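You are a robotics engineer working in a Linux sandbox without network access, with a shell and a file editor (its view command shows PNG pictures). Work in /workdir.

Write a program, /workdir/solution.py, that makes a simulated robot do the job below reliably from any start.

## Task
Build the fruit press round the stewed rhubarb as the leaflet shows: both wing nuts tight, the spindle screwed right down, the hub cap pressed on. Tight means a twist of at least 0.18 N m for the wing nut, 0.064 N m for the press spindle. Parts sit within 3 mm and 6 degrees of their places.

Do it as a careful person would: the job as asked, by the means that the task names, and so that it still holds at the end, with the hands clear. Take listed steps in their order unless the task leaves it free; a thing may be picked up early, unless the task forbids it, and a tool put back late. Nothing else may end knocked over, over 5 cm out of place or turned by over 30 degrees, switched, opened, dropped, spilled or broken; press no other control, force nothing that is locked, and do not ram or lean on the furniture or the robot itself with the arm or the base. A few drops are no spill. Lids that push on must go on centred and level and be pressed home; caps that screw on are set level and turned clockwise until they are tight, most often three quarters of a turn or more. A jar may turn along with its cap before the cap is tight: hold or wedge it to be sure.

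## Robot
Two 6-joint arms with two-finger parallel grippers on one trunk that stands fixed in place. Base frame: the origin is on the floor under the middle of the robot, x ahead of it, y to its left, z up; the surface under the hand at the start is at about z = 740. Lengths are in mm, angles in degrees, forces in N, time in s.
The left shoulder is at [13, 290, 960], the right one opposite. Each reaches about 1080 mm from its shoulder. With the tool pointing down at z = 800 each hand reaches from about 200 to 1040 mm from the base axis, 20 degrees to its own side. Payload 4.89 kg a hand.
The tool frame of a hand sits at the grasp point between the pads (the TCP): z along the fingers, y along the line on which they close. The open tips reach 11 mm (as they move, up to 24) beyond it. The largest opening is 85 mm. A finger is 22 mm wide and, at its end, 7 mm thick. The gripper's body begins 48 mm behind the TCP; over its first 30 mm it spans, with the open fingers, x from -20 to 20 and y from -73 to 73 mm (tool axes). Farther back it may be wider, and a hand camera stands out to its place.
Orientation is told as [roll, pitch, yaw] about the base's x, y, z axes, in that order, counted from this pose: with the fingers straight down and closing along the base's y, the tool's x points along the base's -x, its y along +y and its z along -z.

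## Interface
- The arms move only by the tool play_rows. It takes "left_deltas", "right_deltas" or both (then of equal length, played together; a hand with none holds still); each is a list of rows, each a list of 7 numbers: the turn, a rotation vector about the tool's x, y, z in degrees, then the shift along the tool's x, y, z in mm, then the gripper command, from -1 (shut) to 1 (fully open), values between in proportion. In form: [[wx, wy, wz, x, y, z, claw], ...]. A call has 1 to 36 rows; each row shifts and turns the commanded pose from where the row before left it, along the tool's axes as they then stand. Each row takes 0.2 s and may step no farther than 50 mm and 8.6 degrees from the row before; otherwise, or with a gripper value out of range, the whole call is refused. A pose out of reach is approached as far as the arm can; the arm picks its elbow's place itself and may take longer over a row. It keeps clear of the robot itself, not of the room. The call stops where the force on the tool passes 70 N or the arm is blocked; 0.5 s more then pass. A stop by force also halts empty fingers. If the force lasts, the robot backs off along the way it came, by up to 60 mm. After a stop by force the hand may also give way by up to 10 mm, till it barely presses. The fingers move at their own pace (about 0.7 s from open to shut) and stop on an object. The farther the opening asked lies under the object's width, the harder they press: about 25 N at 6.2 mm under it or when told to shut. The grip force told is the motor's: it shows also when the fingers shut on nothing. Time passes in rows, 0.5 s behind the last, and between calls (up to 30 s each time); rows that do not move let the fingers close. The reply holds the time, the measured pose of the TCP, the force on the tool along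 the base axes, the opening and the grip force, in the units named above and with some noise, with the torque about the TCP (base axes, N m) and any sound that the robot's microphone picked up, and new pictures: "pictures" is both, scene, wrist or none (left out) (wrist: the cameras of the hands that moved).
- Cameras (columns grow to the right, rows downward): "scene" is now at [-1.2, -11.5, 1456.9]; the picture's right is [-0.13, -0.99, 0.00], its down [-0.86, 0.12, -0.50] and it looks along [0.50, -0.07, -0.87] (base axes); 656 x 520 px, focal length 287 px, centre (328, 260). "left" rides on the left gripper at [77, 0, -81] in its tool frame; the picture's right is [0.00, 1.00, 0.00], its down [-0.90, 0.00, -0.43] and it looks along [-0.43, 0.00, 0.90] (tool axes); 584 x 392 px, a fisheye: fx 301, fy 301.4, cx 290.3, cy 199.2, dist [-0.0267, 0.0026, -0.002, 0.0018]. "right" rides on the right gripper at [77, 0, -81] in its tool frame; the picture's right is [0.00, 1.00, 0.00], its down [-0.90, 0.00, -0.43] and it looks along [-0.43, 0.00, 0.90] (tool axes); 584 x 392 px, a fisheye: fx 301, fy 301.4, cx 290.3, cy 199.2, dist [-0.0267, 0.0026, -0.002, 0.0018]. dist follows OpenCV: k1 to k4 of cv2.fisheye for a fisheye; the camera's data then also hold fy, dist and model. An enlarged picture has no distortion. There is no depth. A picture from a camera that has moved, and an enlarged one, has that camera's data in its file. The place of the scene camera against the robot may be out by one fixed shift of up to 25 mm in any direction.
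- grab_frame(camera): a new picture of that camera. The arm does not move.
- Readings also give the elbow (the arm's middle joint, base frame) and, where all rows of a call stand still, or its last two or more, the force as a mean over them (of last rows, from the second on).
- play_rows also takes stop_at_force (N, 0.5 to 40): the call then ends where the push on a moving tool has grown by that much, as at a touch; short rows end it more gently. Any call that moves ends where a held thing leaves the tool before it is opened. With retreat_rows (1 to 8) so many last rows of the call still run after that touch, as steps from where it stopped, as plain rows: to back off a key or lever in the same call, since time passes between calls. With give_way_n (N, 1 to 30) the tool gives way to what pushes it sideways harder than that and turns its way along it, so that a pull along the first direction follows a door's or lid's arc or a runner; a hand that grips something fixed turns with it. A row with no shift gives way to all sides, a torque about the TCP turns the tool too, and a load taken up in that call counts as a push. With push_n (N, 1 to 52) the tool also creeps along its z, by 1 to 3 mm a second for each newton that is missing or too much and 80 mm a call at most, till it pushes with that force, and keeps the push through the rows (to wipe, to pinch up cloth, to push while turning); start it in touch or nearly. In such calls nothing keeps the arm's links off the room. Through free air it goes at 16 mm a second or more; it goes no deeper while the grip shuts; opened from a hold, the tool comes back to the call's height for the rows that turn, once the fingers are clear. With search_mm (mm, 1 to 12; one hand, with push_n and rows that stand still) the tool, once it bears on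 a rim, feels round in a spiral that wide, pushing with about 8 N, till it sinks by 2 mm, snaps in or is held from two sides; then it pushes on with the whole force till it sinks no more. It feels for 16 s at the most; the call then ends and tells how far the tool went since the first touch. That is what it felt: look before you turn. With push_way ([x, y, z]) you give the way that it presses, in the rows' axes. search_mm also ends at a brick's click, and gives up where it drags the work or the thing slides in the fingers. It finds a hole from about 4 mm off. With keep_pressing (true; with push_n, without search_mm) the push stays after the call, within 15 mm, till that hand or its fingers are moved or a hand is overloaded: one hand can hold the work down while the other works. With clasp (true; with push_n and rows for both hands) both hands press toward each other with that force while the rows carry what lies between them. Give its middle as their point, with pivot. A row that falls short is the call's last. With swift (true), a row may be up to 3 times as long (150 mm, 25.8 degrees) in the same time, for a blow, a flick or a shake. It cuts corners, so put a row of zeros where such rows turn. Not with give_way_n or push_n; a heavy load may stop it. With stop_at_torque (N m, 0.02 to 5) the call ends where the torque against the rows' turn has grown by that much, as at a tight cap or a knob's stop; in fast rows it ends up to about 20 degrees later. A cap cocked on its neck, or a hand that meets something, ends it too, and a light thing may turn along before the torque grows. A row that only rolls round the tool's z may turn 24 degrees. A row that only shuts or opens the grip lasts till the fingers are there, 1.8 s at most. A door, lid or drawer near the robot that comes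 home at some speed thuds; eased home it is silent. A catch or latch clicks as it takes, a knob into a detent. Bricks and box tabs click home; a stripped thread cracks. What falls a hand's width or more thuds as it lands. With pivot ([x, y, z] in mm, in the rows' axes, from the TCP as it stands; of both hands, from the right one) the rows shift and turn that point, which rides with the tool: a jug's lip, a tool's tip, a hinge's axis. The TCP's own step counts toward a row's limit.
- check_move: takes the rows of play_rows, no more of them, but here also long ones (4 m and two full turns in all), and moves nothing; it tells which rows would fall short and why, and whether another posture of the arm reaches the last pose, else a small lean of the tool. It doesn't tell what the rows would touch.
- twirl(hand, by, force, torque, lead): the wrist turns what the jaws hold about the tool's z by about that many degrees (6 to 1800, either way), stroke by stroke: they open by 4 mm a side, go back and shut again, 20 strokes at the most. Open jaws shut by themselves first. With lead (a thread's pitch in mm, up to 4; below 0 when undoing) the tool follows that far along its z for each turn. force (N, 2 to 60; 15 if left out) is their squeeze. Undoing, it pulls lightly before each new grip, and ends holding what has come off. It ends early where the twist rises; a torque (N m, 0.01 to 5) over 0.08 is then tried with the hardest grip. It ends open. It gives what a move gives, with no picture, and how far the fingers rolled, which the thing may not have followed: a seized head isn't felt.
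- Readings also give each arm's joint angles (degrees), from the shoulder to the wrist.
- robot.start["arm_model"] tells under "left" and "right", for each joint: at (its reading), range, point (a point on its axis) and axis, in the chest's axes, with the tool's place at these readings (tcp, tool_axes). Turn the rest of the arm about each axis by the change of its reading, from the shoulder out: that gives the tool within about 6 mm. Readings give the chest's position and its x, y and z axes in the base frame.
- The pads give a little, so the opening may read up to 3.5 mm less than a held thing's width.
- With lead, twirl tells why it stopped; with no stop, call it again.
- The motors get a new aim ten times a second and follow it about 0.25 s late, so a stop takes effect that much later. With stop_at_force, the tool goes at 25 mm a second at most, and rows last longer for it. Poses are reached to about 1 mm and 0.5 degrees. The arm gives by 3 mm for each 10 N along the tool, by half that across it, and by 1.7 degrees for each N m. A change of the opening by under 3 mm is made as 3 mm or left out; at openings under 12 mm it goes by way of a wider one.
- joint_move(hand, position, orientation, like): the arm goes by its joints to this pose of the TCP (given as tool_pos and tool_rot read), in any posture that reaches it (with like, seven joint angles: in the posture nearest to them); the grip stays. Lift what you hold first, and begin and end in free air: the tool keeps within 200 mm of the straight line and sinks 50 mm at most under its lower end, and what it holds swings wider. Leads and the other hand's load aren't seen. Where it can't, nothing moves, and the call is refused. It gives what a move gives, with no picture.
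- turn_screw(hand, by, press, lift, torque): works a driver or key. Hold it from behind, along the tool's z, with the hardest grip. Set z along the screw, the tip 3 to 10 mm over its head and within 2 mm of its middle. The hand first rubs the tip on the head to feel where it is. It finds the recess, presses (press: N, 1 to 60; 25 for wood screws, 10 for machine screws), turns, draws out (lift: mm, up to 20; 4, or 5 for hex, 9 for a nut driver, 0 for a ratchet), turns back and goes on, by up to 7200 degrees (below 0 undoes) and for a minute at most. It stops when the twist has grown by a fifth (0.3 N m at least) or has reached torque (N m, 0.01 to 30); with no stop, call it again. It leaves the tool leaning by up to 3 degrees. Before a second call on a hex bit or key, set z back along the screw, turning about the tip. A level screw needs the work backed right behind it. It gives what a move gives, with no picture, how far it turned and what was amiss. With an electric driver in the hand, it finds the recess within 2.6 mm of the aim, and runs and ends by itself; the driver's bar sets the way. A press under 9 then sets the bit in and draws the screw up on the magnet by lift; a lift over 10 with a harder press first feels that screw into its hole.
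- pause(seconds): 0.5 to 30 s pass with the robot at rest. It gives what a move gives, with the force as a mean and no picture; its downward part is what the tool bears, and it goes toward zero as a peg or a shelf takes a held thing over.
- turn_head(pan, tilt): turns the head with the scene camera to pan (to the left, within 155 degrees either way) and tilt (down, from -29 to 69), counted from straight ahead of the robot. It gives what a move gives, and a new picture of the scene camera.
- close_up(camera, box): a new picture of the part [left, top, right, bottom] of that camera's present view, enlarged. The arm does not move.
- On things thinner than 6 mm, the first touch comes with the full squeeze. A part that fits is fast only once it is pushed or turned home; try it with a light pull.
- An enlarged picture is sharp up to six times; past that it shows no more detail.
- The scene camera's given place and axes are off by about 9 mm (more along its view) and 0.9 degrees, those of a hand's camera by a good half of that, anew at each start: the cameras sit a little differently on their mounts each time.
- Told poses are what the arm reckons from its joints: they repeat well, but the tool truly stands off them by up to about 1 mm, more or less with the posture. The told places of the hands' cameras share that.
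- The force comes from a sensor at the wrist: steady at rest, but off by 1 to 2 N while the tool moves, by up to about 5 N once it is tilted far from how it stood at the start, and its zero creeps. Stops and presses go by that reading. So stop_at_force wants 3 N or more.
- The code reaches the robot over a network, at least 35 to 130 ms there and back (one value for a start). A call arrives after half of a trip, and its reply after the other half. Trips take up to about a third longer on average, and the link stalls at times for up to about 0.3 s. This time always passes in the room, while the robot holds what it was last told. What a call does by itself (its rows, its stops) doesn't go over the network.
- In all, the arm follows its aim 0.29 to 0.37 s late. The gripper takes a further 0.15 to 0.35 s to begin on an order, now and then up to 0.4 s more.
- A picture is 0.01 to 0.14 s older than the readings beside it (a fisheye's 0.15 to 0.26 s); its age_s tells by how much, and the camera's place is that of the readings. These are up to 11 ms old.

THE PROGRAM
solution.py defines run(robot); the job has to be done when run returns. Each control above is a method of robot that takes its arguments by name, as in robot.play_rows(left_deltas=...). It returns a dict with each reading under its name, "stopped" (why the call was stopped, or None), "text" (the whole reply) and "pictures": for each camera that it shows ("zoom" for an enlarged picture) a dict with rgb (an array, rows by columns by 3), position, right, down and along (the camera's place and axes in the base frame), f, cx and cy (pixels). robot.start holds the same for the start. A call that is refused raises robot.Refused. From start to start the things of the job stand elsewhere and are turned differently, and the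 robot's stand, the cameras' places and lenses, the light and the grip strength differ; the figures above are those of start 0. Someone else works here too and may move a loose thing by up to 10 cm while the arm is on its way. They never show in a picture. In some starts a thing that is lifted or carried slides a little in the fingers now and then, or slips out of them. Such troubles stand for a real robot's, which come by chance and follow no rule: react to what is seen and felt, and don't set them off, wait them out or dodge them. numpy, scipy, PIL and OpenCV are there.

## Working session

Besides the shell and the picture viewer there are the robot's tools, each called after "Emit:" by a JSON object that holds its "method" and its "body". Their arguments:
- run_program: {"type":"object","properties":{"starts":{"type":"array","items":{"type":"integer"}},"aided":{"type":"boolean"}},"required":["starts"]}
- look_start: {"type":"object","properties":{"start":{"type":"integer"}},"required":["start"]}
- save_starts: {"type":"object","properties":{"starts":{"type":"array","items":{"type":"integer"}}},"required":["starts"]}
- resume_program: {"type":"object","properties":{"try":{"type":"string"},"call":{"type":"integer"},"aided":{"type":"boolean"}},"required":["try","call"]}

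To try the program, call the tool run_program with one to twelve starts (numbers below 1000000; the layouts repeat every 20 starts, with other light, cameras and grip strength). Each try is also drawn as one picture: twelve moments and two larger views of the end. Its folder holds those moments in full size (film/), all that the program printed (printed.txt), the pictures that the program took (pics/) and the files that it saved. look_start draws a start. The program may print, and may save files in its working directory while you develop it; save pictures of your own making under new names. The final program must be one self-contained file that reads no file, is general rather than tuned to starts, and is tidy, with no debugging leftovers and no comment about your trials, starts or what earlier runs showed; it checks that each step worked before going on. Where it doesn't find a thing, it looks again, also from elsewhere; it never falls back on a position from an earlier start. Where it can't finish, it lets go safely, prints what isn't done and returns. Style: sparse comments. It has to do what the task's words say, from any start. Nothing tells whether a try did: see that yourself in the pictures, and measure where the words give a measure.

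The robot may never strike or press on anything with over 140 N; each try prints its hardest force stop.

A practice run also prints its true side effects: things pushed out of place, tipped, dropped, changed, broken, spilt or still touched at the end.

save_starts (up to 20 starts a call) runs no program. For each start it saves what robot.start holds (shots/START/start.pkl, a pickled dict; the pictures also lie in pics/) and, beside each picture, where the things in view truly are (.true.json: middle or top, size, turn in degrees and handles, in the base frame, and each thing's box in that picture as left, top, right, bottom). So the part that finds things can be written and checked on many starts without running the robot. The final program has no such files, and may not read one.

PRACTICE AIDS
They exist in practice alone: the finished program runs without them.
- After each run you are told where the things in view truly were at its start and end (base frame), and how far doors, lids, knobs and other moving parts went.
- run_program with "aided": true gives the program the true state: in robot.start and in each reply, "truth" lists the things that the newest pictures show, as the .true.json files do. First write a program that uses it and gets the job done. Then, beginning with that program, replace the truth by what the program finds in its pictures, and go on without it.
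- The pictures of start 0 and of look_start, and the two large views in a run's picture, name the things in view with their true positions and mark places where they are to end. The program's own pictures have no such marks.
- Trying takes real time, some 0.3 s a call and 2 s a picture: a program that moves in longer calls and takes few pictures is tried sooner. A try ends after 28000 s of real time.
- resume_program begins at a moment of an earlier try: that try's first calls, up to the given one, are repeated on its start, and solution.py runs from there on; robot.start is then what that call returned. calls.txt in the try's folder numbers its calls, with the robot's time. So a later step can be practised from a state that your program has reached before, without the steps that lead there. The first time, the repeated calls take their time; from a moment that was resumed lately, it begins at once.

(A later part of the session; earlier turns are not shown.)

```bash
cd /workdir && cat src/60_job.py
```

```text
# ---------------------------------------------------------------- the job

ATTEMPTS = 12
SURE = 0.45


class Job:
    def __init__(self, robot):
        self.robot, self.bench = robot, Bench()
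        self.arms = {hand: Arm(robot, hand, self.bench) for hand in SIDE}
        self.arm = self.arms['left']
        self.surveys = 0
        self.done = 0

    def build(self):
        self.get_bearings()
        self.survey()
        self.assemble()

    def assemble(self):
        while self.done < len(STEPS):
            self.fit_part(STEPS[self.done])
            self.done += 1

    def use(self, hand):
        """That arm, with the other one out of the way."""
        if self.arm.hand != hand:
            self.arm.park()
            self.arm = self.arms[hand]
        return self.arm

    def arm_for(self, p):
        along = apply(inv(self.bench.base.T), p)[0]
        return self.use('left' if along < -130 else 'right' if along > 60 else self.arm.hand)

    # ------------------------------------------------------------ finding things

    def get_bearings(self):
        for arm in self.arms.values():
            arm.park()
        self.furnish(*self.overview())
        for hand in SIDE:
            self.calibrate_camera(self.use(hand))

    def furnish(self, base, mat, leaflet):
        bench = self.bench
        bench.base, bench.mat = Thing(BASE, base), Thing(MAT, mat)
        bench.base.fitted = True
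        bench.things.append(bench.base)
        bench.floor.append(bench.mat)
        behind = [slab((-520, -100), (200, 420), (-9, 60), mat), slab((-1500, 1500), (420, 600), (-9, 1000), mat)]
        bench.room += [Thing(EASEL, leaflet), *behind]
        bench.unseen = [slab((-600, 600), (-220, 260), (-9, 100), mat)]

    def overview(self):
        """The poses of base, mat and leaflet, as the scene camera tells them."""
        for pan, tilt in (None, None), (0, 58), (-20, 52), (20, 52), (0, 42):
            reply = self.robot.turn_head(pan=pan, tilt=tilt) if tilt else self.robot.grab_frame(camera='scene')
            view = View(reply['pictures']['scene'], np.eye(4), np.eye(4))
            share, base = find_base(view)
            if share > 0.45:
                share, mat = find_mat(view, base)
                if share > 0.45:
                    level = (TABLE_HEIGHT + MAT_THICKNESS - base[2, 3]) * UP
                    leaflet = shifted(find_leaflet(view, mat)[1], level)
                    return shifted(base, level), flat(*mat[:2, 3], (base[:3, 3] + level)[2], yaw_of(mat)), leaflet
        raise Trouble('the base of the press is not in sight')

    def calibrate_camera(self, arm):
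        """Learns from looks at the base how the hand's camera sits, and where the base is for this arm."""
        bench, s, views = self.bench, -SIDE[arm.hand], []
        T = bench.base.T
        sights = [((0, 0, 40), 270, 0, 0, 360), ((0, 0, 60), 270, -60, 10, 330), ((0, 0, 60), 270, 75, 20, 330),
                  ((-POST, 0, 150), 190, 30, 35, 150), ((POST, 0, 150), 190, -30, 35, 150)]
        for point, distance, yaw, tilt, size in sights:
            p = apply(T, point)
            arm.visit(p, distance, (tilt, tilt - 15), s * yaw)
            views.append(arm.look(p, size))
            if len(views) == 1:
                T = search(views, BASE.shape, [T @ spun(a) for a in range(-4, 5, 2)], grid(42, 3), 3)[0][1]
                T = fit(views, BASE.shape, T, np.array([20, 20, 2, 0.1, 0.1, 5]), (6, 4, 3, 2))[1]
        sight = [BASE.shape, T, views]
        calibrate(arm.mount, [sight], (8, 8, 6, 6, 4, 4, 3, 2.5, 1.6, 1), 20)
        sight[1][2, 3] = self.feel_plate(sight[1]) - PLATE_TOP
        calibrate(arm.mount, [sight], (2.5, 1.6, 1, 0.7, 0.6), 0.001)
        if support(views, BASE.shape, sight[1]) < 0.4:
            raise Trouble('the base of the press is not made out')
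        arm.base = sight[1]
        change = arm.base @ inv(bench.base.T)
        for thing in [bench.base, bench.mat] + bench.room[1:] + bench.unseen:
            thing.T = change @ thing.T

    def feel_plate(self, base):
        """The height of the base's plate, by touch."""
        arm, opening = self.arm, 30
        middle = apply(base, (0, 0, PLATE_TOP))
        for yaw in 0, 15, -15, 30, -30:
            T = backed(pose(middle, rot('z', yaw + 90) @ DOWN), reach_of_tips(opening))
            if arm.move(backed(T, 45), opening, [T]):
                arm.trim(backed(T, 15))
                if abs(arm.touch(backed(T, -8), 3.5, 2.5) - 8) < 6:
                    tips = [(x, y, reach_of_tips(opening)) for x in (-11, 11) for y in (-22, 22)]
                    height = apply(arm.tool, tips)[:, 2].min()
                    arm.glide(backed(arm.aim, 40))
                    return height
        return middle[2]

    def survey(self):
        """Looks over the whole table and finds all loose things anew, each time from other places."""
        bench, views = self.bench, []
        aside, tilt = [((0, 0), 0), ((90, -50), -15), ((-70, 50), 15), ((160, 0), 0)][self.surveys % 4]
        self.surveys += 1
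        stations = [('right', 60), ('right', 350), ('left', -270)]
        for hand, x in sorted(stations, key=lambda station: station[0] != self.arm.hand):
            for y in (-24, 146) if x != 350 else (146, -24):
                arm, p = self.use(hand), apply(bench.mat.T, (x + np.sign(x) * aside[0], y + aside[1], 0))
                arm.visit(p, 320, (tilt, tilt - 15, tilt + 15), 0)
                views.append(arm.look(p, 420))
        bench.take_stock(views)

    def close_looks(self, thing):
        arm, p, reach = self.arm_for(thing.middle), thing.middle, thing.shape.reach
        views = []
        for tilts in (0, -12), (35, -38):
            arm.visit(p, 165 + reach, tilts, seen=thing)
            views.append(arm.look(p, 2 * reach + 45))
        return among(views, self.bench.others(thing))

    def inspect(self, thing):
        """Fits the thing's pose to two close looks, and tells how well they bear it out."""
        views = self.close_looks(thing)
        share, thing.T = self.bench.identify(views, thing)
        for other in self.bench.neighbours(thing, 22):
            part, T = fit(among(views, self.bench.others(other)), other.shape, other.T, np.array([2, 2, 1, 1, 1, 2.0]))
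            other.T = T if part > 0.55 else other.T
        return share

    def locate(self, kind, thing):
        """That thing, or else another loose one of its kind, seen from near."""
        bench = self.bench
        for _ in range(5):
            if thing not in bench.things:
                loose = [other for other in bench.all_of(kind) if not other.fitted]
                thing = min(loose, key=lambda other: np.linalg.norm(other.middle - bench.base.middle), default=None)
            if thing:
                if self.inspect(thing) > SURE:
                    return thing
                bench.mistakes.append((kind, thing.T[:3, 3]))
            self.survey()
        raise Trouble(f'the {kind.name} is not in sight')

    # ------------------------------------------------------------ one step of the leaflet

    def fit_part(self, step):
        thing, problem = None, None
        for _ in range(ATTEMPTS):
            try:
                thing = self.locate(step.kind, thing)
                if not self.in_place(thing, step):
                    self.bring(thing, step)
                elif self.finish(thing, step):
                    thing.fitted = True
                    return
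            except Trouble as trouble:
                problem = trouble
                self.recover()
        raise Trouble(problem or f'the {step.kind.name} does not sit right')

    def bring(self, thing, step):
        """Takes the part one move nearer to its place, or else clears away a neighbour that hinders it."""
        if not any(self.clear_away(other) for other in self.bench.lying_on(thing)):
            if self.pick(thing, step, RANKS):
                self.put(step, RANKS)
            elif not self.clear_away(self.hindrance(thing, step)):
                raise Trouble(f'there is no way to grip the {thing.kind.name}')

    def clear_away(self, thing):
        possible = thing and thing.kind.pinches and self.inspect(thing) > SURE and self.pick(thing, None, RANKS[1:])
        if possible:
            self.put(None, RANKS[1:])
        return possible

    def hindrance(self, thing, step):
        """The loose neighbour without which the part could be gripped, if there is one."""
        bench, things = self.bench, self.bench.things
        try:
            for other in bench.neighbours(thing, 60):
                bench.things = bench.others(other) if other.kind.pinches else bench.things
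                if any(plans(self.arms.values(), thing, step, RANKS)):
                    return other
        finally:
            bench.things = things

    def in_place(self, thing, step):
        aside, above, turn = step.miss(thing.T, self.arm.base)
        lowest = step.thread.seat - step.place[2, 3] if step.thread else 0
        highest = step.entry if step.kind is CAP else 0
        return aside < 2.2 and lowest - 3 < above < highest + 3 and turn < 4.5

    def finish(self, thing, step):
        if step.thread:
            return self.screw_down(thing, step)
        return self.press_home(thing, step) if step.kind is CAP else True

    def recover(self):
        arm = self.arm
        if arm.held and self.still_holds():
            try:
                self.lift()
                self.put(None, RANKS[1:])
            except Trouble:
                if arm.held and self.still_holds():
                    raise
        if arm.opening == SHUT:
            arm.grip(min(OPEN_WIDE, max(arm.gap, arm.width) + SPARE))

    def pick(self, thing, step, ranks):
        """Grips and lifts the part; tells whether there was a way to."""
        thing.T = self.bench.seated(thing)
        for arm, grasp in plans(sorted(self.arms.values(), key=lambda arm: arm is not self.arm), thing, step, ranks):
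            T, width = grasp.at(thing.T), grasp.pinch.width
            top = apply(inv(T) @ thing.T, thing.shape.corners)[:, 2].min()
            standoff = np.clip(reach_of_tips(width) - top + 8, 20, 45)
            if self.use(arm.hand).move(backed(T, standoff), width + SPARE, [T, shifted(T, 30 * UP)]):
                break
        else:
            return False
        self.last_look(thing)
        T = grasp.at(thing.T)
        arm.trim(backed(T, standoff - 3))
        if not (self.reach_round(T, width) and self.close_on(thing, width)):
            self.bench.misgrips.append(T)
            arm.glide(backed(arm.aim, 25))
            raise Trouble(f'the fingers missed the {thing.kind.name}')
        hold = inv(arm.tool) @ thing.T
        arm.held, arm.hold = thing, shifted(hold, (0, -apply(hold, grasp.pinch.middle)[1], 0))
        self.lift()
        self.check_hold()
        if apply(arm.hold, grasp.pinch.middle)[2] - apply(hold, grasp.pinch.middle)[2] > 6:
            self.set_down()
            raise Trouble(f'the {thing.kind.name} slid in the fingers')
        return True

    def reach_round(self, T, width):
        """Lowers the open fingers to T. Near the ground they feel for it, and leave room for their swing."""
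        arm = self.arm
        arm.aim = arm.tool
        if arm.gaps(T[None], width, self.bench.floor)[0] > 1.4:
            return arm.touch(T, 3.5) < 2.5
        if arm.touch(backed(T, -4), 3.5) > 6.5:
            return False
        arm.glide(shifted(arm.aim, (reach_of_tips(width) - reach_of_tips(arm.gap) + 0.4) * UP))
        return True

    def close_on(self, thing, width):
        arm = self.arm
        arm.width = width
        for opening in (width + 3, width - 2.5) if thing.kind is NUT else ():
            arm.grip(opening)
        arm.grip(SHUT)
        if max(width - 4.5, 2) < arm.gap < width + 3.5:
            return True
        arm.grip(min(OPEN_WIDE, max(arm.gap, width) + SPARE))
        return False

    def last_look(self, thing):
        """Checks, with the fingers just over it, that the thing still lies as it did."""
        views = among([self.arm.look(thing.middle, 2 * thing.shape.reach + 45)], self.bench.others(thing))
        share, T = fit(views, thing.shape, thing.T, np.array([1.5, 1.5, 0.3, 0.5, 0.5, 2]), (2, 1.3, 1, 0.7))
        if share < 0.35 or apart(T, thing.T)[0] > 3:
            raise Trouble(f'the {thing.kind.name} has moved')
        thing.T = T

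    def lift(self):
        """Raises the held part straight up till it is clear of its neighbours."""
        arm = self.arm
        heights = np.arange(25, 200, 10)
        T = shifted(np.tile(arm.aim, (len(heights), 1, 1)), heights[:, None] * UP)
        gaps = clearance(spread(T @ arm.hold, arm.held.shape.cloud), 0, self.bench.others(arm.held))
        arm.glide(T[np.argmax(gaps > 12)], 10)

    def still_holds(self):
        arm = self.arm
        if arm.gap < 2:
            arm.held.T, arm.held = arm.tool @ arm.hold, None
        return arm.held is not None

    def check_hold(self):
        """Sees how the part lies in the fingers now."""
        arm = self.arm
        thing, T = arm.held, arm.tool @ arm.hold
        if not self.still_holds():
            raise Trouble(f'the {thing.kind.name} slipped out')
        views = among([arm.look(apply(T, thing.shape.middle), 2 * thing.shape.reach + 45)], self.bench.others(thing))
        axes, pads = arm.tool[:3, :3], apply(arm.tool, (0, 0, reach_of_tips(arm.gap) - 5))
        found = [fit(views, thing.shape, T, np.array([0.8, 0.5, 0.8, 1.5, 3, 1.5]), (1.6, 1.0, 0.7), axes)]
        swung = [turned(T, a, pads, axes[:, 1]) for a in range(-40, 41, 4)]
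        for _, T in search(views, thing.shape, swung, np.arange(-6, 20.0)[:, None] * -UP, 0.7)[:2]:
            share, T = fit(views, thing.shape, T, np.array([1.5, 0.5, 1.5, 1.5, 4, 1.5]), (1.6, 1.0, 0.7), axes)
            found.append((share - 0.1, T))
        arm.hold = inv(arm.tool) @ best_of(found)[1]

    def put(self, step, ranks=RANKS):
        """Takes the held part to the best place that this grip allows, and lets it go there."""
        arm = self.arm
        thing = arm.held
        for _ in range(5):
            place, T = best_place(arm, thing, step, arm.hold, arm.width, ranks)
            if place is None:
                raise Trouble(f'there is no room to set the {thing.kind.name} down')
            over = shifted(T, (place.entry + 16) * UP)
            if np.all(np.array(apart(arm.aim, over)) < (5, 4)):
                break
            if not arm.move(over, onward=[T], pace=0.5 if thing.kind is BASKET else 1.0):
                raise Trouble(f'there is no way to the place of the {thing.kind.name}')
            self.check_hold()
        else:
            raise Trouble(f'the {thing.kind.name} keeps shifting in the fingers')
        self.lower(place, T)
        if place.step and step.thread:
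            self.start_thread(step)
        self.let_go()

    def let_go(self):
        arm = self.arm
        arm.held.T, arm.held = arm.tool @ arm.hold, None
        arm.grip(arm.width + SPARE)
        arm.glide(backed(arm.aim, 35))

    def set_down(self):
        """Lowers what is held onto whatever lies under it."""
        arm = self.arm
        arm.aim = arm.tool
        arm.touch(shifted(arm.aim, (TABLE_HEIGHT - arm.aim[2, 3]) * UP), 4)
        self.let_go()

    def lower(self, place, T):
        arm = self.arm
        for height in (9, 3):
            arm.trim(shifted(T, (place.entry + height) * UP))
        for search_width in (4, 0):
            end = shifted(arm.aim, (T[2, 3] - 6 - arm.aim[2, 3]) * UP)
            short = arm.touch(end, place.push) - 6
            if not self.still_holds():
                raise Trouble('the part slipped out')
            if short < arm.held.kind.drop + 1:
                return
            if search_width and place.entry > 5:
                way = (-UP @ arm.tool[:3, :3]).tolist()
                arm.play(arm.still(2), push_n=10, search_mm=search_width, push_way=way)
                arm.aim = arm.tool
        raise Trouble(f'the {arm.held.kind.name} does not go down')

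    # ------------------------------------------------------------ threads and the cap

    def start_thread(self, step):
        """Turns the held part onto its thread, and tries with a light pull that it has caught."""
        arm = self.arm
        axis = apply(arm.aim @ arm.hold, (0, 0, 0))
        path = [turned(arm.aim, -a, axis) for a in np.linspace(0, FIRST_TURN, 37)]
        cocked = arm.play(rows_along(path, SHUT), push_n=5, stop_at_torque=0.15)
        top = arm.tool
        path = [top, shifted(top, 4.5 * UP), shifted(top, 1.2 * UP)]
        arm.play(rows_along(path[:2], SHUT, 2.5) + arm.still(2))
        arm.aim = arm.tool
        if cocked or arm.force[2] > -5:
            raise Trouble(f'the {step.kind.name} did not catch its thread')
        arm.play(rows_along(path[1:], SHUT) + arm.still(2))
        arm.aim = arm.tool

    def take_for_turning(self, thing, step):
        """Grips a part on its thread, with the wrist wound back."""
        arm, thread = self.arm, step.thread
        centre = arm.base @ step.place
        upright = flat(*centre[:2, 3], thing.T[2, 3], yaw_of(thing.T))
        T = np.array([Grasp(thread.pinch).at(way) for way in thing.kind.likenesses(upright, 10)])
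        fine = np.all([within_reach(arm.hand, T @ spun(a)) for a in np.linspace(0, thread.stroke, 21)], 0)
        if not fine.any():
            fine = np.all([within_reach(arm.hand, T @ spun(a)) for a in (0, 45, 90)], 0)
        T = T[fine][0]
        if apart(arm.aim, T)[0] > 8 or tilt_of(arm.aim) < 178:
            if not arm.move(backed(T, 40), thread.sweep, [T]):
                raise Trouble(f'there is no way to the {thing.kind.name}')
            arm.trim(backed(T, 25))
            if arm.touch(T, 4) > 2:
                raise Trouble(f'the fingers did not get round the {thing.kind.name}')
        else:
            q = solve_arm(arm.hand, np.array([arm.aim, T]))[0][:, 5]
            self.roll(SIDE[arm.hand] * (q[0] - q[1]), 24)
            arm.trim(T)
        zero = (arm.twist + 2 * arm.steady_twist(2)) / 3
        arm.width = thread.pinch.width
        arm.grip(SHUT)
        if abs(arm.gap - arm.width) > 4:
            raise Trouble(f'the fingers missed the {thing.kind.name}')
        return zero

    def roll(self, degrees, step, **options):
        """Rolls the tool clockwise; tells how far it went, and whether a stop ended it."""
        arm = self.arm
        start, before = arm.aim, solve_arm(arm.hand, arm.tool[None])[0][0, 5]
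        n = int(np.ceil(abs(degrees) / step))
        stopped = arm.play([[0, 0, degrees / n, 0, 0, 0, claw(arm.opening)]] * n, **options)
        went = SIDE[arm.hand] * (before - solve_arm(arm.hand, arm.tool[None])[0][0, 5])
        arm.aim = start @ spun(went if stopped else degrees)
        if 'push_n' in options:
            arm.aim[2, 3] = arm.tool[2, 3]
        return went, stopped

    def turn(self, thing, thread, degrees, step, **options):
        went, stopped = self.roll(degrees, step, **options)
        thing.T = shifted(thing.T @ spun(-went), -thread.pitch * went / 360 * UP)
        return stopped

    def turn_left(self):
        """How far the wrist can still roll clockwise."""
        arm = self.arm
        return JOINT_RANGE[5, 1] + SIDE[arm.hand] * solve_arm(arm.hand, arm.aim[None])[0][0, 5]

    def screw_down(self, thing, step):
        arm, thread = self.arm, step.thread
        seat = arm.base[2, 3] + thread.seat
        for _ in range(24):
            zero = self.take_for_turning(thing, step)
            degrees = min(thread.stroke, self.turn_left())
            free = np.clip((thing.T[2, 3] - seat - 1.5) / thread.pitch * 360, 0, degrees)
            felt = False
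            for span, pace in (free, 24), (degrees - free, 6):
                if span > 3 and not felt:
                    felt = self.turn(thing, thread, span, pace, push_n=2, stop_at_torque=0.4 * thread.torque + 0.02)
            tight = felt and self.tighten(thing, thread, zero)
            arm.grip(thread.sweep)
            if tight:
                arm.glide(backed(arm.aim, 40))
                return self.inspect(thing) > SURE and abs(thing.T[2, 3] - seat) < 3
        return False

    def tighten(self, thing, thread, zero):
        arm = self.arm
        for _ in range(40):
            if all(arm.steady_twist(count) - zero > thread.torque for count in (1, 2)):
                return True
            if self.turn_left() < 5:
                break
            self.turn(thing, thread, 3, 3)
        return False

    def press_home(self, cap, step):
        arm = self.arm
        top = apply(cap.T, (0, 0, CAP.shape.corners[:, 2].max()))
        T = np.array([backed(pose(top, rot('z', a) @ DOWN), reach_of_tips(0)) for a in range(0, 360, 20)])
        T = T[np.argmin(np.where(within_reach(arm.hand, T), arm.travel(T), np.inf))]
        if not arm.move(backed(T, 25), 1, [T]):
            raise Trouble('there is no way to the hub cap')
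        arm.grip(SHUT)
        arm.trim(backed(T, 6))
        arm.touch(backed(T, -4), 5)
        arm.play(arm.still(14), push_n=52)
        arm.aim = arm.tool
        arm.glide(backed(arm.aim, 50))
        return self.inspect(cap) > SURE and step.miss(cap.T, arm.base)[1] < (2.5 if arm.snapped else 1)

    def leave(self):
        """Lets go of what is held, as gently as may be, and clears the hands."""
        arm = self.arm
        if arm.held:
            self.set_down()
        arm.park()


def run(robot):
    job = Job(robot)
    for stage in job.build, job.leave:
        try:
            stage()
        except (Trouble, robot.Refused) as trouble:
            print('Stopped:', trouble)
    if job.done < len(STEPS):
        print('Not fitted:', ', '.join(step.kind.name for step in STEPS[job.done:]))
```

```bash
cd /workdir && cat src/30_vision.py src/35_detect.py src/36_scene.py
```

```text
# ---------------------------------------------------------------- seeing

class View:
    """A picture, with the (shape, pose) pairs that may hide things in it. The mount applies on every use."""

    def __init__(self, picture, tool, mount, gripper=()):
        self.rgb = picture['rgb']
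        self.image = cv2.GaussianBlur(self.rgb.astype(np.float32), (0, 0), 0.9)
        self.tool, self.mount, self.gripper, self.blockers = tool, mount, list(gripper), []
        u, _, vt = np.linalg.svd(np.c_[picture['right'], picture['down'], picture['along']])
        self.in_tool = inv(tool) @ pose(picture['position'], u @ vt)
        self.f = np.array([picture['f'], picture.get('fy', picture['f'])])
        self.centre = np.array([picture['cx'], picture['cy']]) - 0.5
        self.dist = picture['dist'] if picture.get('model') == 'fisheye' else None
        self.size = np.array(self.rgb.shape[1::-1])
        self.charts = {}

    @property
    def frame(self):
        return self.tool @ self.mount @ self.in_tool

    @property
    def eye(self):
        return self.frame[:3, 3]

    def project(self, P):
        c = apply(inv(self.frame), P)
        if self.dist is None:
            return self.centre + self.f * c[..., :2] / c[..., 2:].clip(1e-3)
        r = np.linalg.norm(c[..., :2], axis=-1, keepdims=True).clip(1e-9)
        theta = np.arctan2(r, c[..., 2:])
        bent = theta * (1 + sum(k * theta ** (2 * i + 2) for i, k in enumerate(self.dist)))
        return self.centre + self.f * c[..., :2] / r * bent

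    def scale(self, p):
        """Pixels to a millimetre at the point p."""
        return self.f[0] / np.linalg.norm(p - self.eye)

    def shows(self, P, margin=3):
        uv = self.project(P)
        seen = np.all((uv > margin) & (uv < self.size - 1 - margin), 1)
        for shape, T in self.gripper + self.blockers:
            back = inv(T)
            seen[seen] = ~shape.hides(apply(back, P[seen]), apply(back, self.eye))
        return seen

    def sample(self, uv, image=None):
        uv = np.asarray(uv, np.float32)
        grid = uv if uv.ndim == 3 else uv[None]
        image = self.image if image is None else image
        out = cv2.remap(image, grid[..., 0], grid[..., 1], cv2.INTER_LINEAR, borderMode=cv2.BORDER_REPLICATE)
        return out if uv.ndim == 3 else out[0]

    def outline(self, shape, T):
        """Visible edge points, their pixels, normals, and the pixels moved along these for each mm."""
        P, tangent = shape.edges(apply(inv(T), self.eye))
        P, tangent = apply(T, P), tangent @ T[:3, :3].T
        uv = self.project(P)
        slope = np.stack([self.project(P + 0.1 * e) - uv for e in np.eye(3)], -1) / 0.1
        along = np.einsum('nij,nj->ni', slope, tangent)
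        keep = self.shows(P) & (np.linalg.norm(along, axis=1) > 0.25 * self.scale(T[:3, 3]))
        normal = unit(along[keep][:, ::-1] * [1, -1])
        return P[keep], uv[keep], normal, slope[keep]

    def edge_offsets(self, uv, normal, reach):
        """How far along each normal the likeliest edge lies, and how clear it is (0 to 1)."""
        step = max(1.0, reach / 10)
        n = int(np.ceil(reach / step)) + 2
        s = np.arange(-n, n + 1) * step
        along = normal[:, ::-1] * [1, -1]
        line = uv[:, None] + s[None, :, None] * normal[:, None]
        profile = np.mean([self.sample(line + k * along[:, None]) for k in (-3, -1.5, 0, 1.5, 3)], 0)
        level = profile.mean(2)
        rise = np.linalg.norm(profile[:, 2:] - profile[:, :-2], axis=2) / (level[:, 1:-1] + 40)
        left, mid, right = rise[:, :-2], rise[:, 1:-1], rise[:, 2:]
        clear = ((mid - 0.025) / (mid + 0.06)).clip(0) * (mid >= left) * (mid > right)
        best = np.argmax(clear * np.exp(-0.5 * (s[2:-2] / (0.7 * reach)) ** 2), 1)
        i = np.arange(len(uv))
        a, b, c = left[i, best], mid[i, best], right[i, best]
        between = (0.5 * (a - c) / np.minimum(a - 2 * b + c, -1e-9)).clip(-0.5, 0.5)
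        return s[2:-2][best] + step * between, clear[i, best]

    def edges_met(self, shape, T, shifts, blur):
        """For each shift and outline point, how strong an edge runs there (0 to 1); blur in mm."""
        sigma = max(1.0, round(2 * blur * self.scale(T[:3, 3])) / 2)
        if sigma not in self.charts:
            image = cv2.GaussianBlur(self.image, (0, 0), sigma)
            gain = sigma / (image.mean(2, keepdims=True) + 40) / 8
            gx, gy = cv2.Sobel(image, -1, 1, 0) * gain, cv2.Sobel(image, -1, 0, 1) * gain
            self.charts[sigma] = np.dstack([(gx * gx).sum(2), 2 * (gx * gy).sum(2), (gy * gy).sum(2)])
        _, uv, normal, slope = (a[::len(a) // 200 + 1] for a in self.outline(shape, T))
        if len(uv) == 0:
            return np.zeros((len(shifts), 0))
        t = self.sample(uv + (slope @ shifts.T).transpose(2, 0, 1), self.charts[sigma])
        nx, ny = normal.T.astype(np.float32)
        across = t[..., 0] * nx * nx + t[..., 1] * nx * ny + t[..., 2] * ny * ny
        strength = np.sqrt((2.5 * across - 1.5 * (t[..., 0] + t[..., 2])).clip(0))
        return strength / (strength + 0.04)


def among(views, things):
    for view in views:
        view.blockers = [(thing.shape, thing.T) for thing in things]
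    return views


def nudged(T, d, centre):
    """T shifted by d[:3] and turned by d[3:] (radians) about a centre."""
    R = from_rotvec(np.degrees(d[3:]))
    return pose(centre + d[:3] + R @ (T[:3, 3] - centre), R @ T[:3, :3])


def edge_terms(view, shape, T, reach):
    """Edge points, mm of edge shift for each mm of their motion, the shifts seen, and weights."""
    P, uv, normal, slope = view.outline(shape, T)
    if len(P) == 0:
        return np.zeros((0, 3)), np.zeros((0, 3)), np.zeros(0), np.zeros(0)
    scale = view.scale(apply(T, shape.middle))
    offset, clear = view.edge_offsets(uv, normal, max(2.0, reach * scale))
    return P, np.einsum('ni,nij->nj', normal, slope) / scale, offset / scale, clear


def robust_step(J, miss, weight, stiffness, strain, reach):
    """Least squares with Cauchy weights, under springs that are already strained."""
    d = np.zeros(J.shape[1])
    for k in range(5):
        width = reach * (0.6, 0.4, 0.3, 0.25, 0.25)[k]
        w = weight / (1 + ((miss - J @ d) / width) ** 2)
        d = np.linalg.solve(J.T @ (J * w[:, None]) + stiffness, J.T @ (w * miss) - stiffness @ strain)
    return d


def fit(views, shape, T, slack, reaches=(2.5, 1.6, 1.0, 0.7), axes=np.eye(3), anchor=None):
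    """Refines a pose on the edges: (support, pose). slack: the shifts (mm) and turns it may take on the axes."""
    anchor = T if anchor is None else anchor
    frame = np.kron(np.eye(2), axes)
    stiffness = frame @ np.diag(np.r_[slack[:3], np.radians(slack[3:])] ** -2.0) @ frame.T
    for reach in reaches:
        centre = apply(T, shape.middle)
        P, pull, miss, weight = map(np.concatenate, zip(*[edge_terms(v, shape, T, reach) for v in views]))
        strain = np.r_[centre - apply(anchor, shape.middle), np.radians(rotvec(T[:3, :3] @ anchor[:3, :3].T))]
        J = np.c_[pull, np.cross(P - centre, pull)]
        T = nudged(T, robust_step(J, miss, weight, stiffness, strain, reach), centre)
    return support(views, shape, T), T


def best_of(scored):
    return max(scored, key=lambda pair: pair[0])


def borne_out(views, shape, T):
    """For each visible edge point, how well the pictures bear it out (0 to 1)."""
    hits = []
    for view in views:
        near = max(0.5, 1.0 / view.scale(T[:3, 3]))
        _, _, miss, clear = edge_terms(view, shape, T, near * 1.3)
        hits.append((np.abs(miss) < near) * (clear * 3).clip(0, 1))
    return np.concatenate(hits)


def support(views, shape, T):
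    hits = borne_out(views, shape, T)
    return hits.sum() / max(len(hits), 25)


def exposure(views, shape, T):
    """The share of the shape that nothing else hides."""
    return np.mean([view.shows(apply(T, shape.cloud)) for view in views])


def search(views, shape, poses, shifts, blur):
    """Each of the poses under the best of the shifts (rows of mm), by the edges met: (score, pose), best first."""
    found = []
    for T in poses:
        met = np.hstack([view.edges_met(shape, T, shifts, blur) for view in views])
        if met.shape[1] >= 10:
            score = met.mean(1)
            found.append((score.max(), shifted(T, shifts[score.argmax()])))
    return sorted(found, key=lambda f: -f[0])


def grid(reach, step, a=(1, 0, 0), b=(0, 1, 0)):
    s = np.arange(-reach, reach + 1e-6, step)
    return np.array([i * np.asarray(a, float) + j * np.asarray(b, float) for i in s for j in s])


def calibrate(mount, sights, reaches, height_slack):
    """Fits a camera's mount, in place, together with the level things [shape, pose, views] it saw."""
    n = len(sights)
    slack = np.r_[np.tile([50, 50, height_slack, 0.002, 0.002, 1], n), [6, 6, 6], [0.012] * 3]
    for reach in reaches:
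        rows = []
        for i, (shape, T, views) in enumerate(sights):
            for view in views:
                P, pull, miss, weight = edge_terms(view, shape, T, reach)
                J = np.zeros((len(P), 6 * n + 6))
                J[:, 6 * i:6 * i + 6] = np.c_[pull, np.cross(P - T[:3, 3], pull)]
                local, lever = pull @ view.tool[:3, :3], apply(inv(view.tool), P) - LENS
                J[:, -6:] = -np.c_[local, np.cross(lever, local)]
                rows.append((J, miss, weight))
        strain = np.zeros(6 * n + 6)
        strain[-6:] = np.r_[apply(mount, LENS) - LENS, np.radians(rotvec(mount[:3, :3]))]
        for i, (_, T, _) in enumerate(sights):
            strain[6 * i + 3:6 * i + 6] = np.cross(UP, T[:3, 2])
        d = robust_step(*map(np.concatenate, zip(*rows)), np.diag(slack ** -2.0), strain, reach)
        mount[:] = nudged(mount, d[-6:], LENS)
        for i, sight in enumerate(sights):
            sight[1] = nudged(sight[1], d[6 * i:6 * i + 6], sight[1][:3, 3])


MAT_COLOUR = np.array([83.0, 98.0, 120.0])
OPEN = (-999, 999)
COLOURS = {
    'red': ((-20, 11), (0.45, 2), (30, 999)), 'brown': ((5, 27), (0.22, 0.7), (30, 150)),
    'wood': ((21, 39), (0.35, 2), (70, 999)), 'warm': ((-25, 39), (0.25, 2), (30, 999)),
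    'gold': ((37, 80), (0.2, 2), (30, 999)), 'blue': ((-170, -120), (0.18, 2), (30, 999)),
    'black': (OPEN, (-1, 0.24), (-99, 95)), 'grey': (OPEN, (-1, 0.19), (55, 999)),
    'mirror': (OPEN, (-1, 0.3), (45, 999))}


def band(x, low, high, soft):
    return (np.minimum(x - low, high - x) / soft + 0.5).clip(0, 1)


def colour_map(view, colour):
    """How well each pixel has that colour, with the blue mat as the white balance."""
    image = view.image
    blue = image[(image[..., 2] > 1.2 * image[..., 0]) & (image[..., 2] > 35)]
    reference = np.median(blue, 0) if len(blue) > 0.03 * image[..., 0].size else MAT_COLOUR
    h, s, v = cv2.split(cv2.cvtColor((image * MAT_COLOUR / reference).astype(np.float32), cv2.COLOR_RGB2HSV))
    hue, saturation, value = COLOURS[colour]
    match = band(wrap(h), *hue, 6) * band(s, *saturation, 0.1) * band(v, *value, 70 if colour == 'black' else 24)
    if colour == 'gold':
        match = np.maximum(match, band(image[..., 1], 232, 999, 20))
    if colour == 'mirror':
        width = int(40 * view.scale(view.eye * [1, 1, 0] + TABLE_HEIGHT * UP)) * 2 + 1
        surround = cv2.medianBlur(view.rgb, min(width, 255)).astype(np.float32)
        change = np.log((image + 10) / (surround + 10))
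        match *= (5 * np.ptp(change, axis=2) + 2 * np.abs(change.mean(2)) - 0.3).clip(0, 1)
    return match.astype(np.float32)


def template(kind, R, cell):
    """A kernel that weighs the part's outline from above against a strip round it."""
    n = int(kind.shape.reach / cell) + 5
    x, y = np.mgrid[-n:n + 1, -n:n + 1] * cell
    P = np.c_[x.ravel(), y.ravel(), np.full(x.size, -kind.shape.reach)] @ R + kind.shape.middle
    inside = kind.shape.hides(P, kind.shape.middle + 1e4 * R[2]).reshape(x.shape).astype(np.uint8)
    strip = cv2.dilate(inside, np.ones((9, 9))) - cv2.dilate(inside, np.ones((3, 3)))
    return (inside / inside.sum() - strip / strip.sum()).astype(np.float32)


def blobs(views, kind, rest, low, high, z, prior=lambda P: 1):
    """Places between low and high where the colour has the part's outline, best first: (score, orientation, xy)."""
    cell = max(2.0, kind.shape.reach / 35)
    x, y = np.mgrid[low[0]:high[0]:cell, low[1]:high[1]:cell]
    P = np.c_[x.ravel(), y.ravel(), np.full(x.size, z)]
    total, weight = np.zeros(len(P)), np.full(len(P), 1e-6)
    for view in views:
        seen = cv2.erode(view.shows(P).reshape(x.shape).astype(np.uint8), np.ones((3, 3))).ravel() > 0
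        if seen.any():
            steep = unit(view.eye - P[seen])[:, 2] ** 6
            uv = view.project(P).reshape(*x.shape, 2)
            if kind.colour not in view.charts:
                view.charts[kind.colour] = colour_map(view, kind.colour)
            total[seen] += steep * view.sample(uv, view.charts[kind.colour]).ravel()[seen]
            weight[seen] += steep
    chart = (prior(P) * total / weight).reshape(x.shape).astype(np.float32)
    turns = kind.turns(rest, min(20, 600 / kind.shape.reach))
    scores = np.array([cv2.filter2D(chart, -1, template(kind, R, cell)) for R in turns])
    best = scores.max(0)
    while best.max() > 0.12:
        i = np.unravel_index(best.argmax(), best.shape)
        yield best[i], turns[scores[:, i[0], i[1]].argmax()], np.array([x[i], y[i]])
        best[np.hypot(x - x[i], y - y[i]) < max(12, 0.5 * kind.shape.reach)] = 0


def sharpest(views, p):
    """The views that show the point, the steepest and nearest first."""
    return sorted((v for v in views if v.shows(p[None], 10)[0]),
                  key=lambda v: -v.scale(p) * unit(v.eye - p)[2] ** 2)


def settle(views, kind, T, reach, turn):
    """Searches round a rough pose on the edges, then fits it: pairs (support, pose)."""
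    shape, middle = kind.shape, apply(T, kind.shape.middle)
    views = (sharpest(views, middle) or views)[:3]
    if tilt_of(T) < 20 and (kind.period <= 60 or kind is NUT):
        turn = kind.period / 2
    yaws = np.arange(-turn, turn + 1, min(4.0, 150 / shape.reach))
    poses = [turned(T, a, middle) for a in yaws]
    starts = search(views, shape, poses, grid(reach, reach / 8), reach / 12)[:1]
    if starts and len(views) > 1:
        layers = np.vstack([grid(reach, reach / 8) + rise * UP for rise in (-9, -4.5, 4.5, 9)])
        starts += search(views, shape, [starts[0][1]], layers, reach / 12)
    return [fit(views, shape, T, np.array([3, 3, 3, 3, 3, 4.0]), (3, 2, 1.5, 1))
            for score, T in starts if score > 0.9 * starts[0][0]]


def find_base(view):
    """The base in a picture of the scene camera, whose height is known only roughly: (support, pose)."""
    level = TABLE_HEIGHT + MAT_THICKNESS
    fits = [(0.0, None)]
    for _, R, xy in itertools.islice(blobs([view], BASE, UPRIGHT, (180, -600), (1100, 600), level + PLATE_TOP), 2):
        T = BASE.resting(R if R[0, 1] > 0 else rot('z', 180) @ R, xy, level)
        ray = unit(view.eye - T[:3, 3])
        poses = [shifted(T @ spun(a), d * ray) for a in range(-6, 7, 2) for d in range(-45, 46, 15)]
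        fits += [fit([view], BASE.shape, T, np.array([20, 20, 20, 0.1, 0.1, 5]), (8, 6, 4, 3))
                 for _, T in search([view], BASE.shape, poses, grid(24, 2), 2)[:3]]
    return best_of(fits)


def find_mat(view, base):
    middle = base[:2, 3]
    _, R, xy = next(blobs([view], MAT, UPRIGHT, middle - 600, middle + 600, base[2, 3]), (0, UPRIGHT, middle))
    T = pose((*xy, base[2, 3]), R if R[0, 1] > 0 else rot('z', 180) @ R)
    T = search([view], MAT.shape, [T @ spun(a) for a in (-1, 0, 1)], grid(15, 3), 3)[0][1]
    return fit([view], MAT.shape, T, np.array([10, 10, 2, 0.3, 0.3, 3]), (8, 6, 4))


def find_leaflet(view, mat):
    poses = [mat @ flat(x, y, -MAT_THICKNESS, a)
             for x in range(-250, 251, 50) for y in (200, 250, 300) for a in range(-30, 31, 3)]
    return best_of([fit([view], LEAFLET.shape, T, np.array([20, 20, 1, 0.3, 0.3, 5]), (10, 8, 6, 4))
                    for _, T in search([view], LEAFLET.shape, poses, grid(24, 3), 3)[:5]])
```

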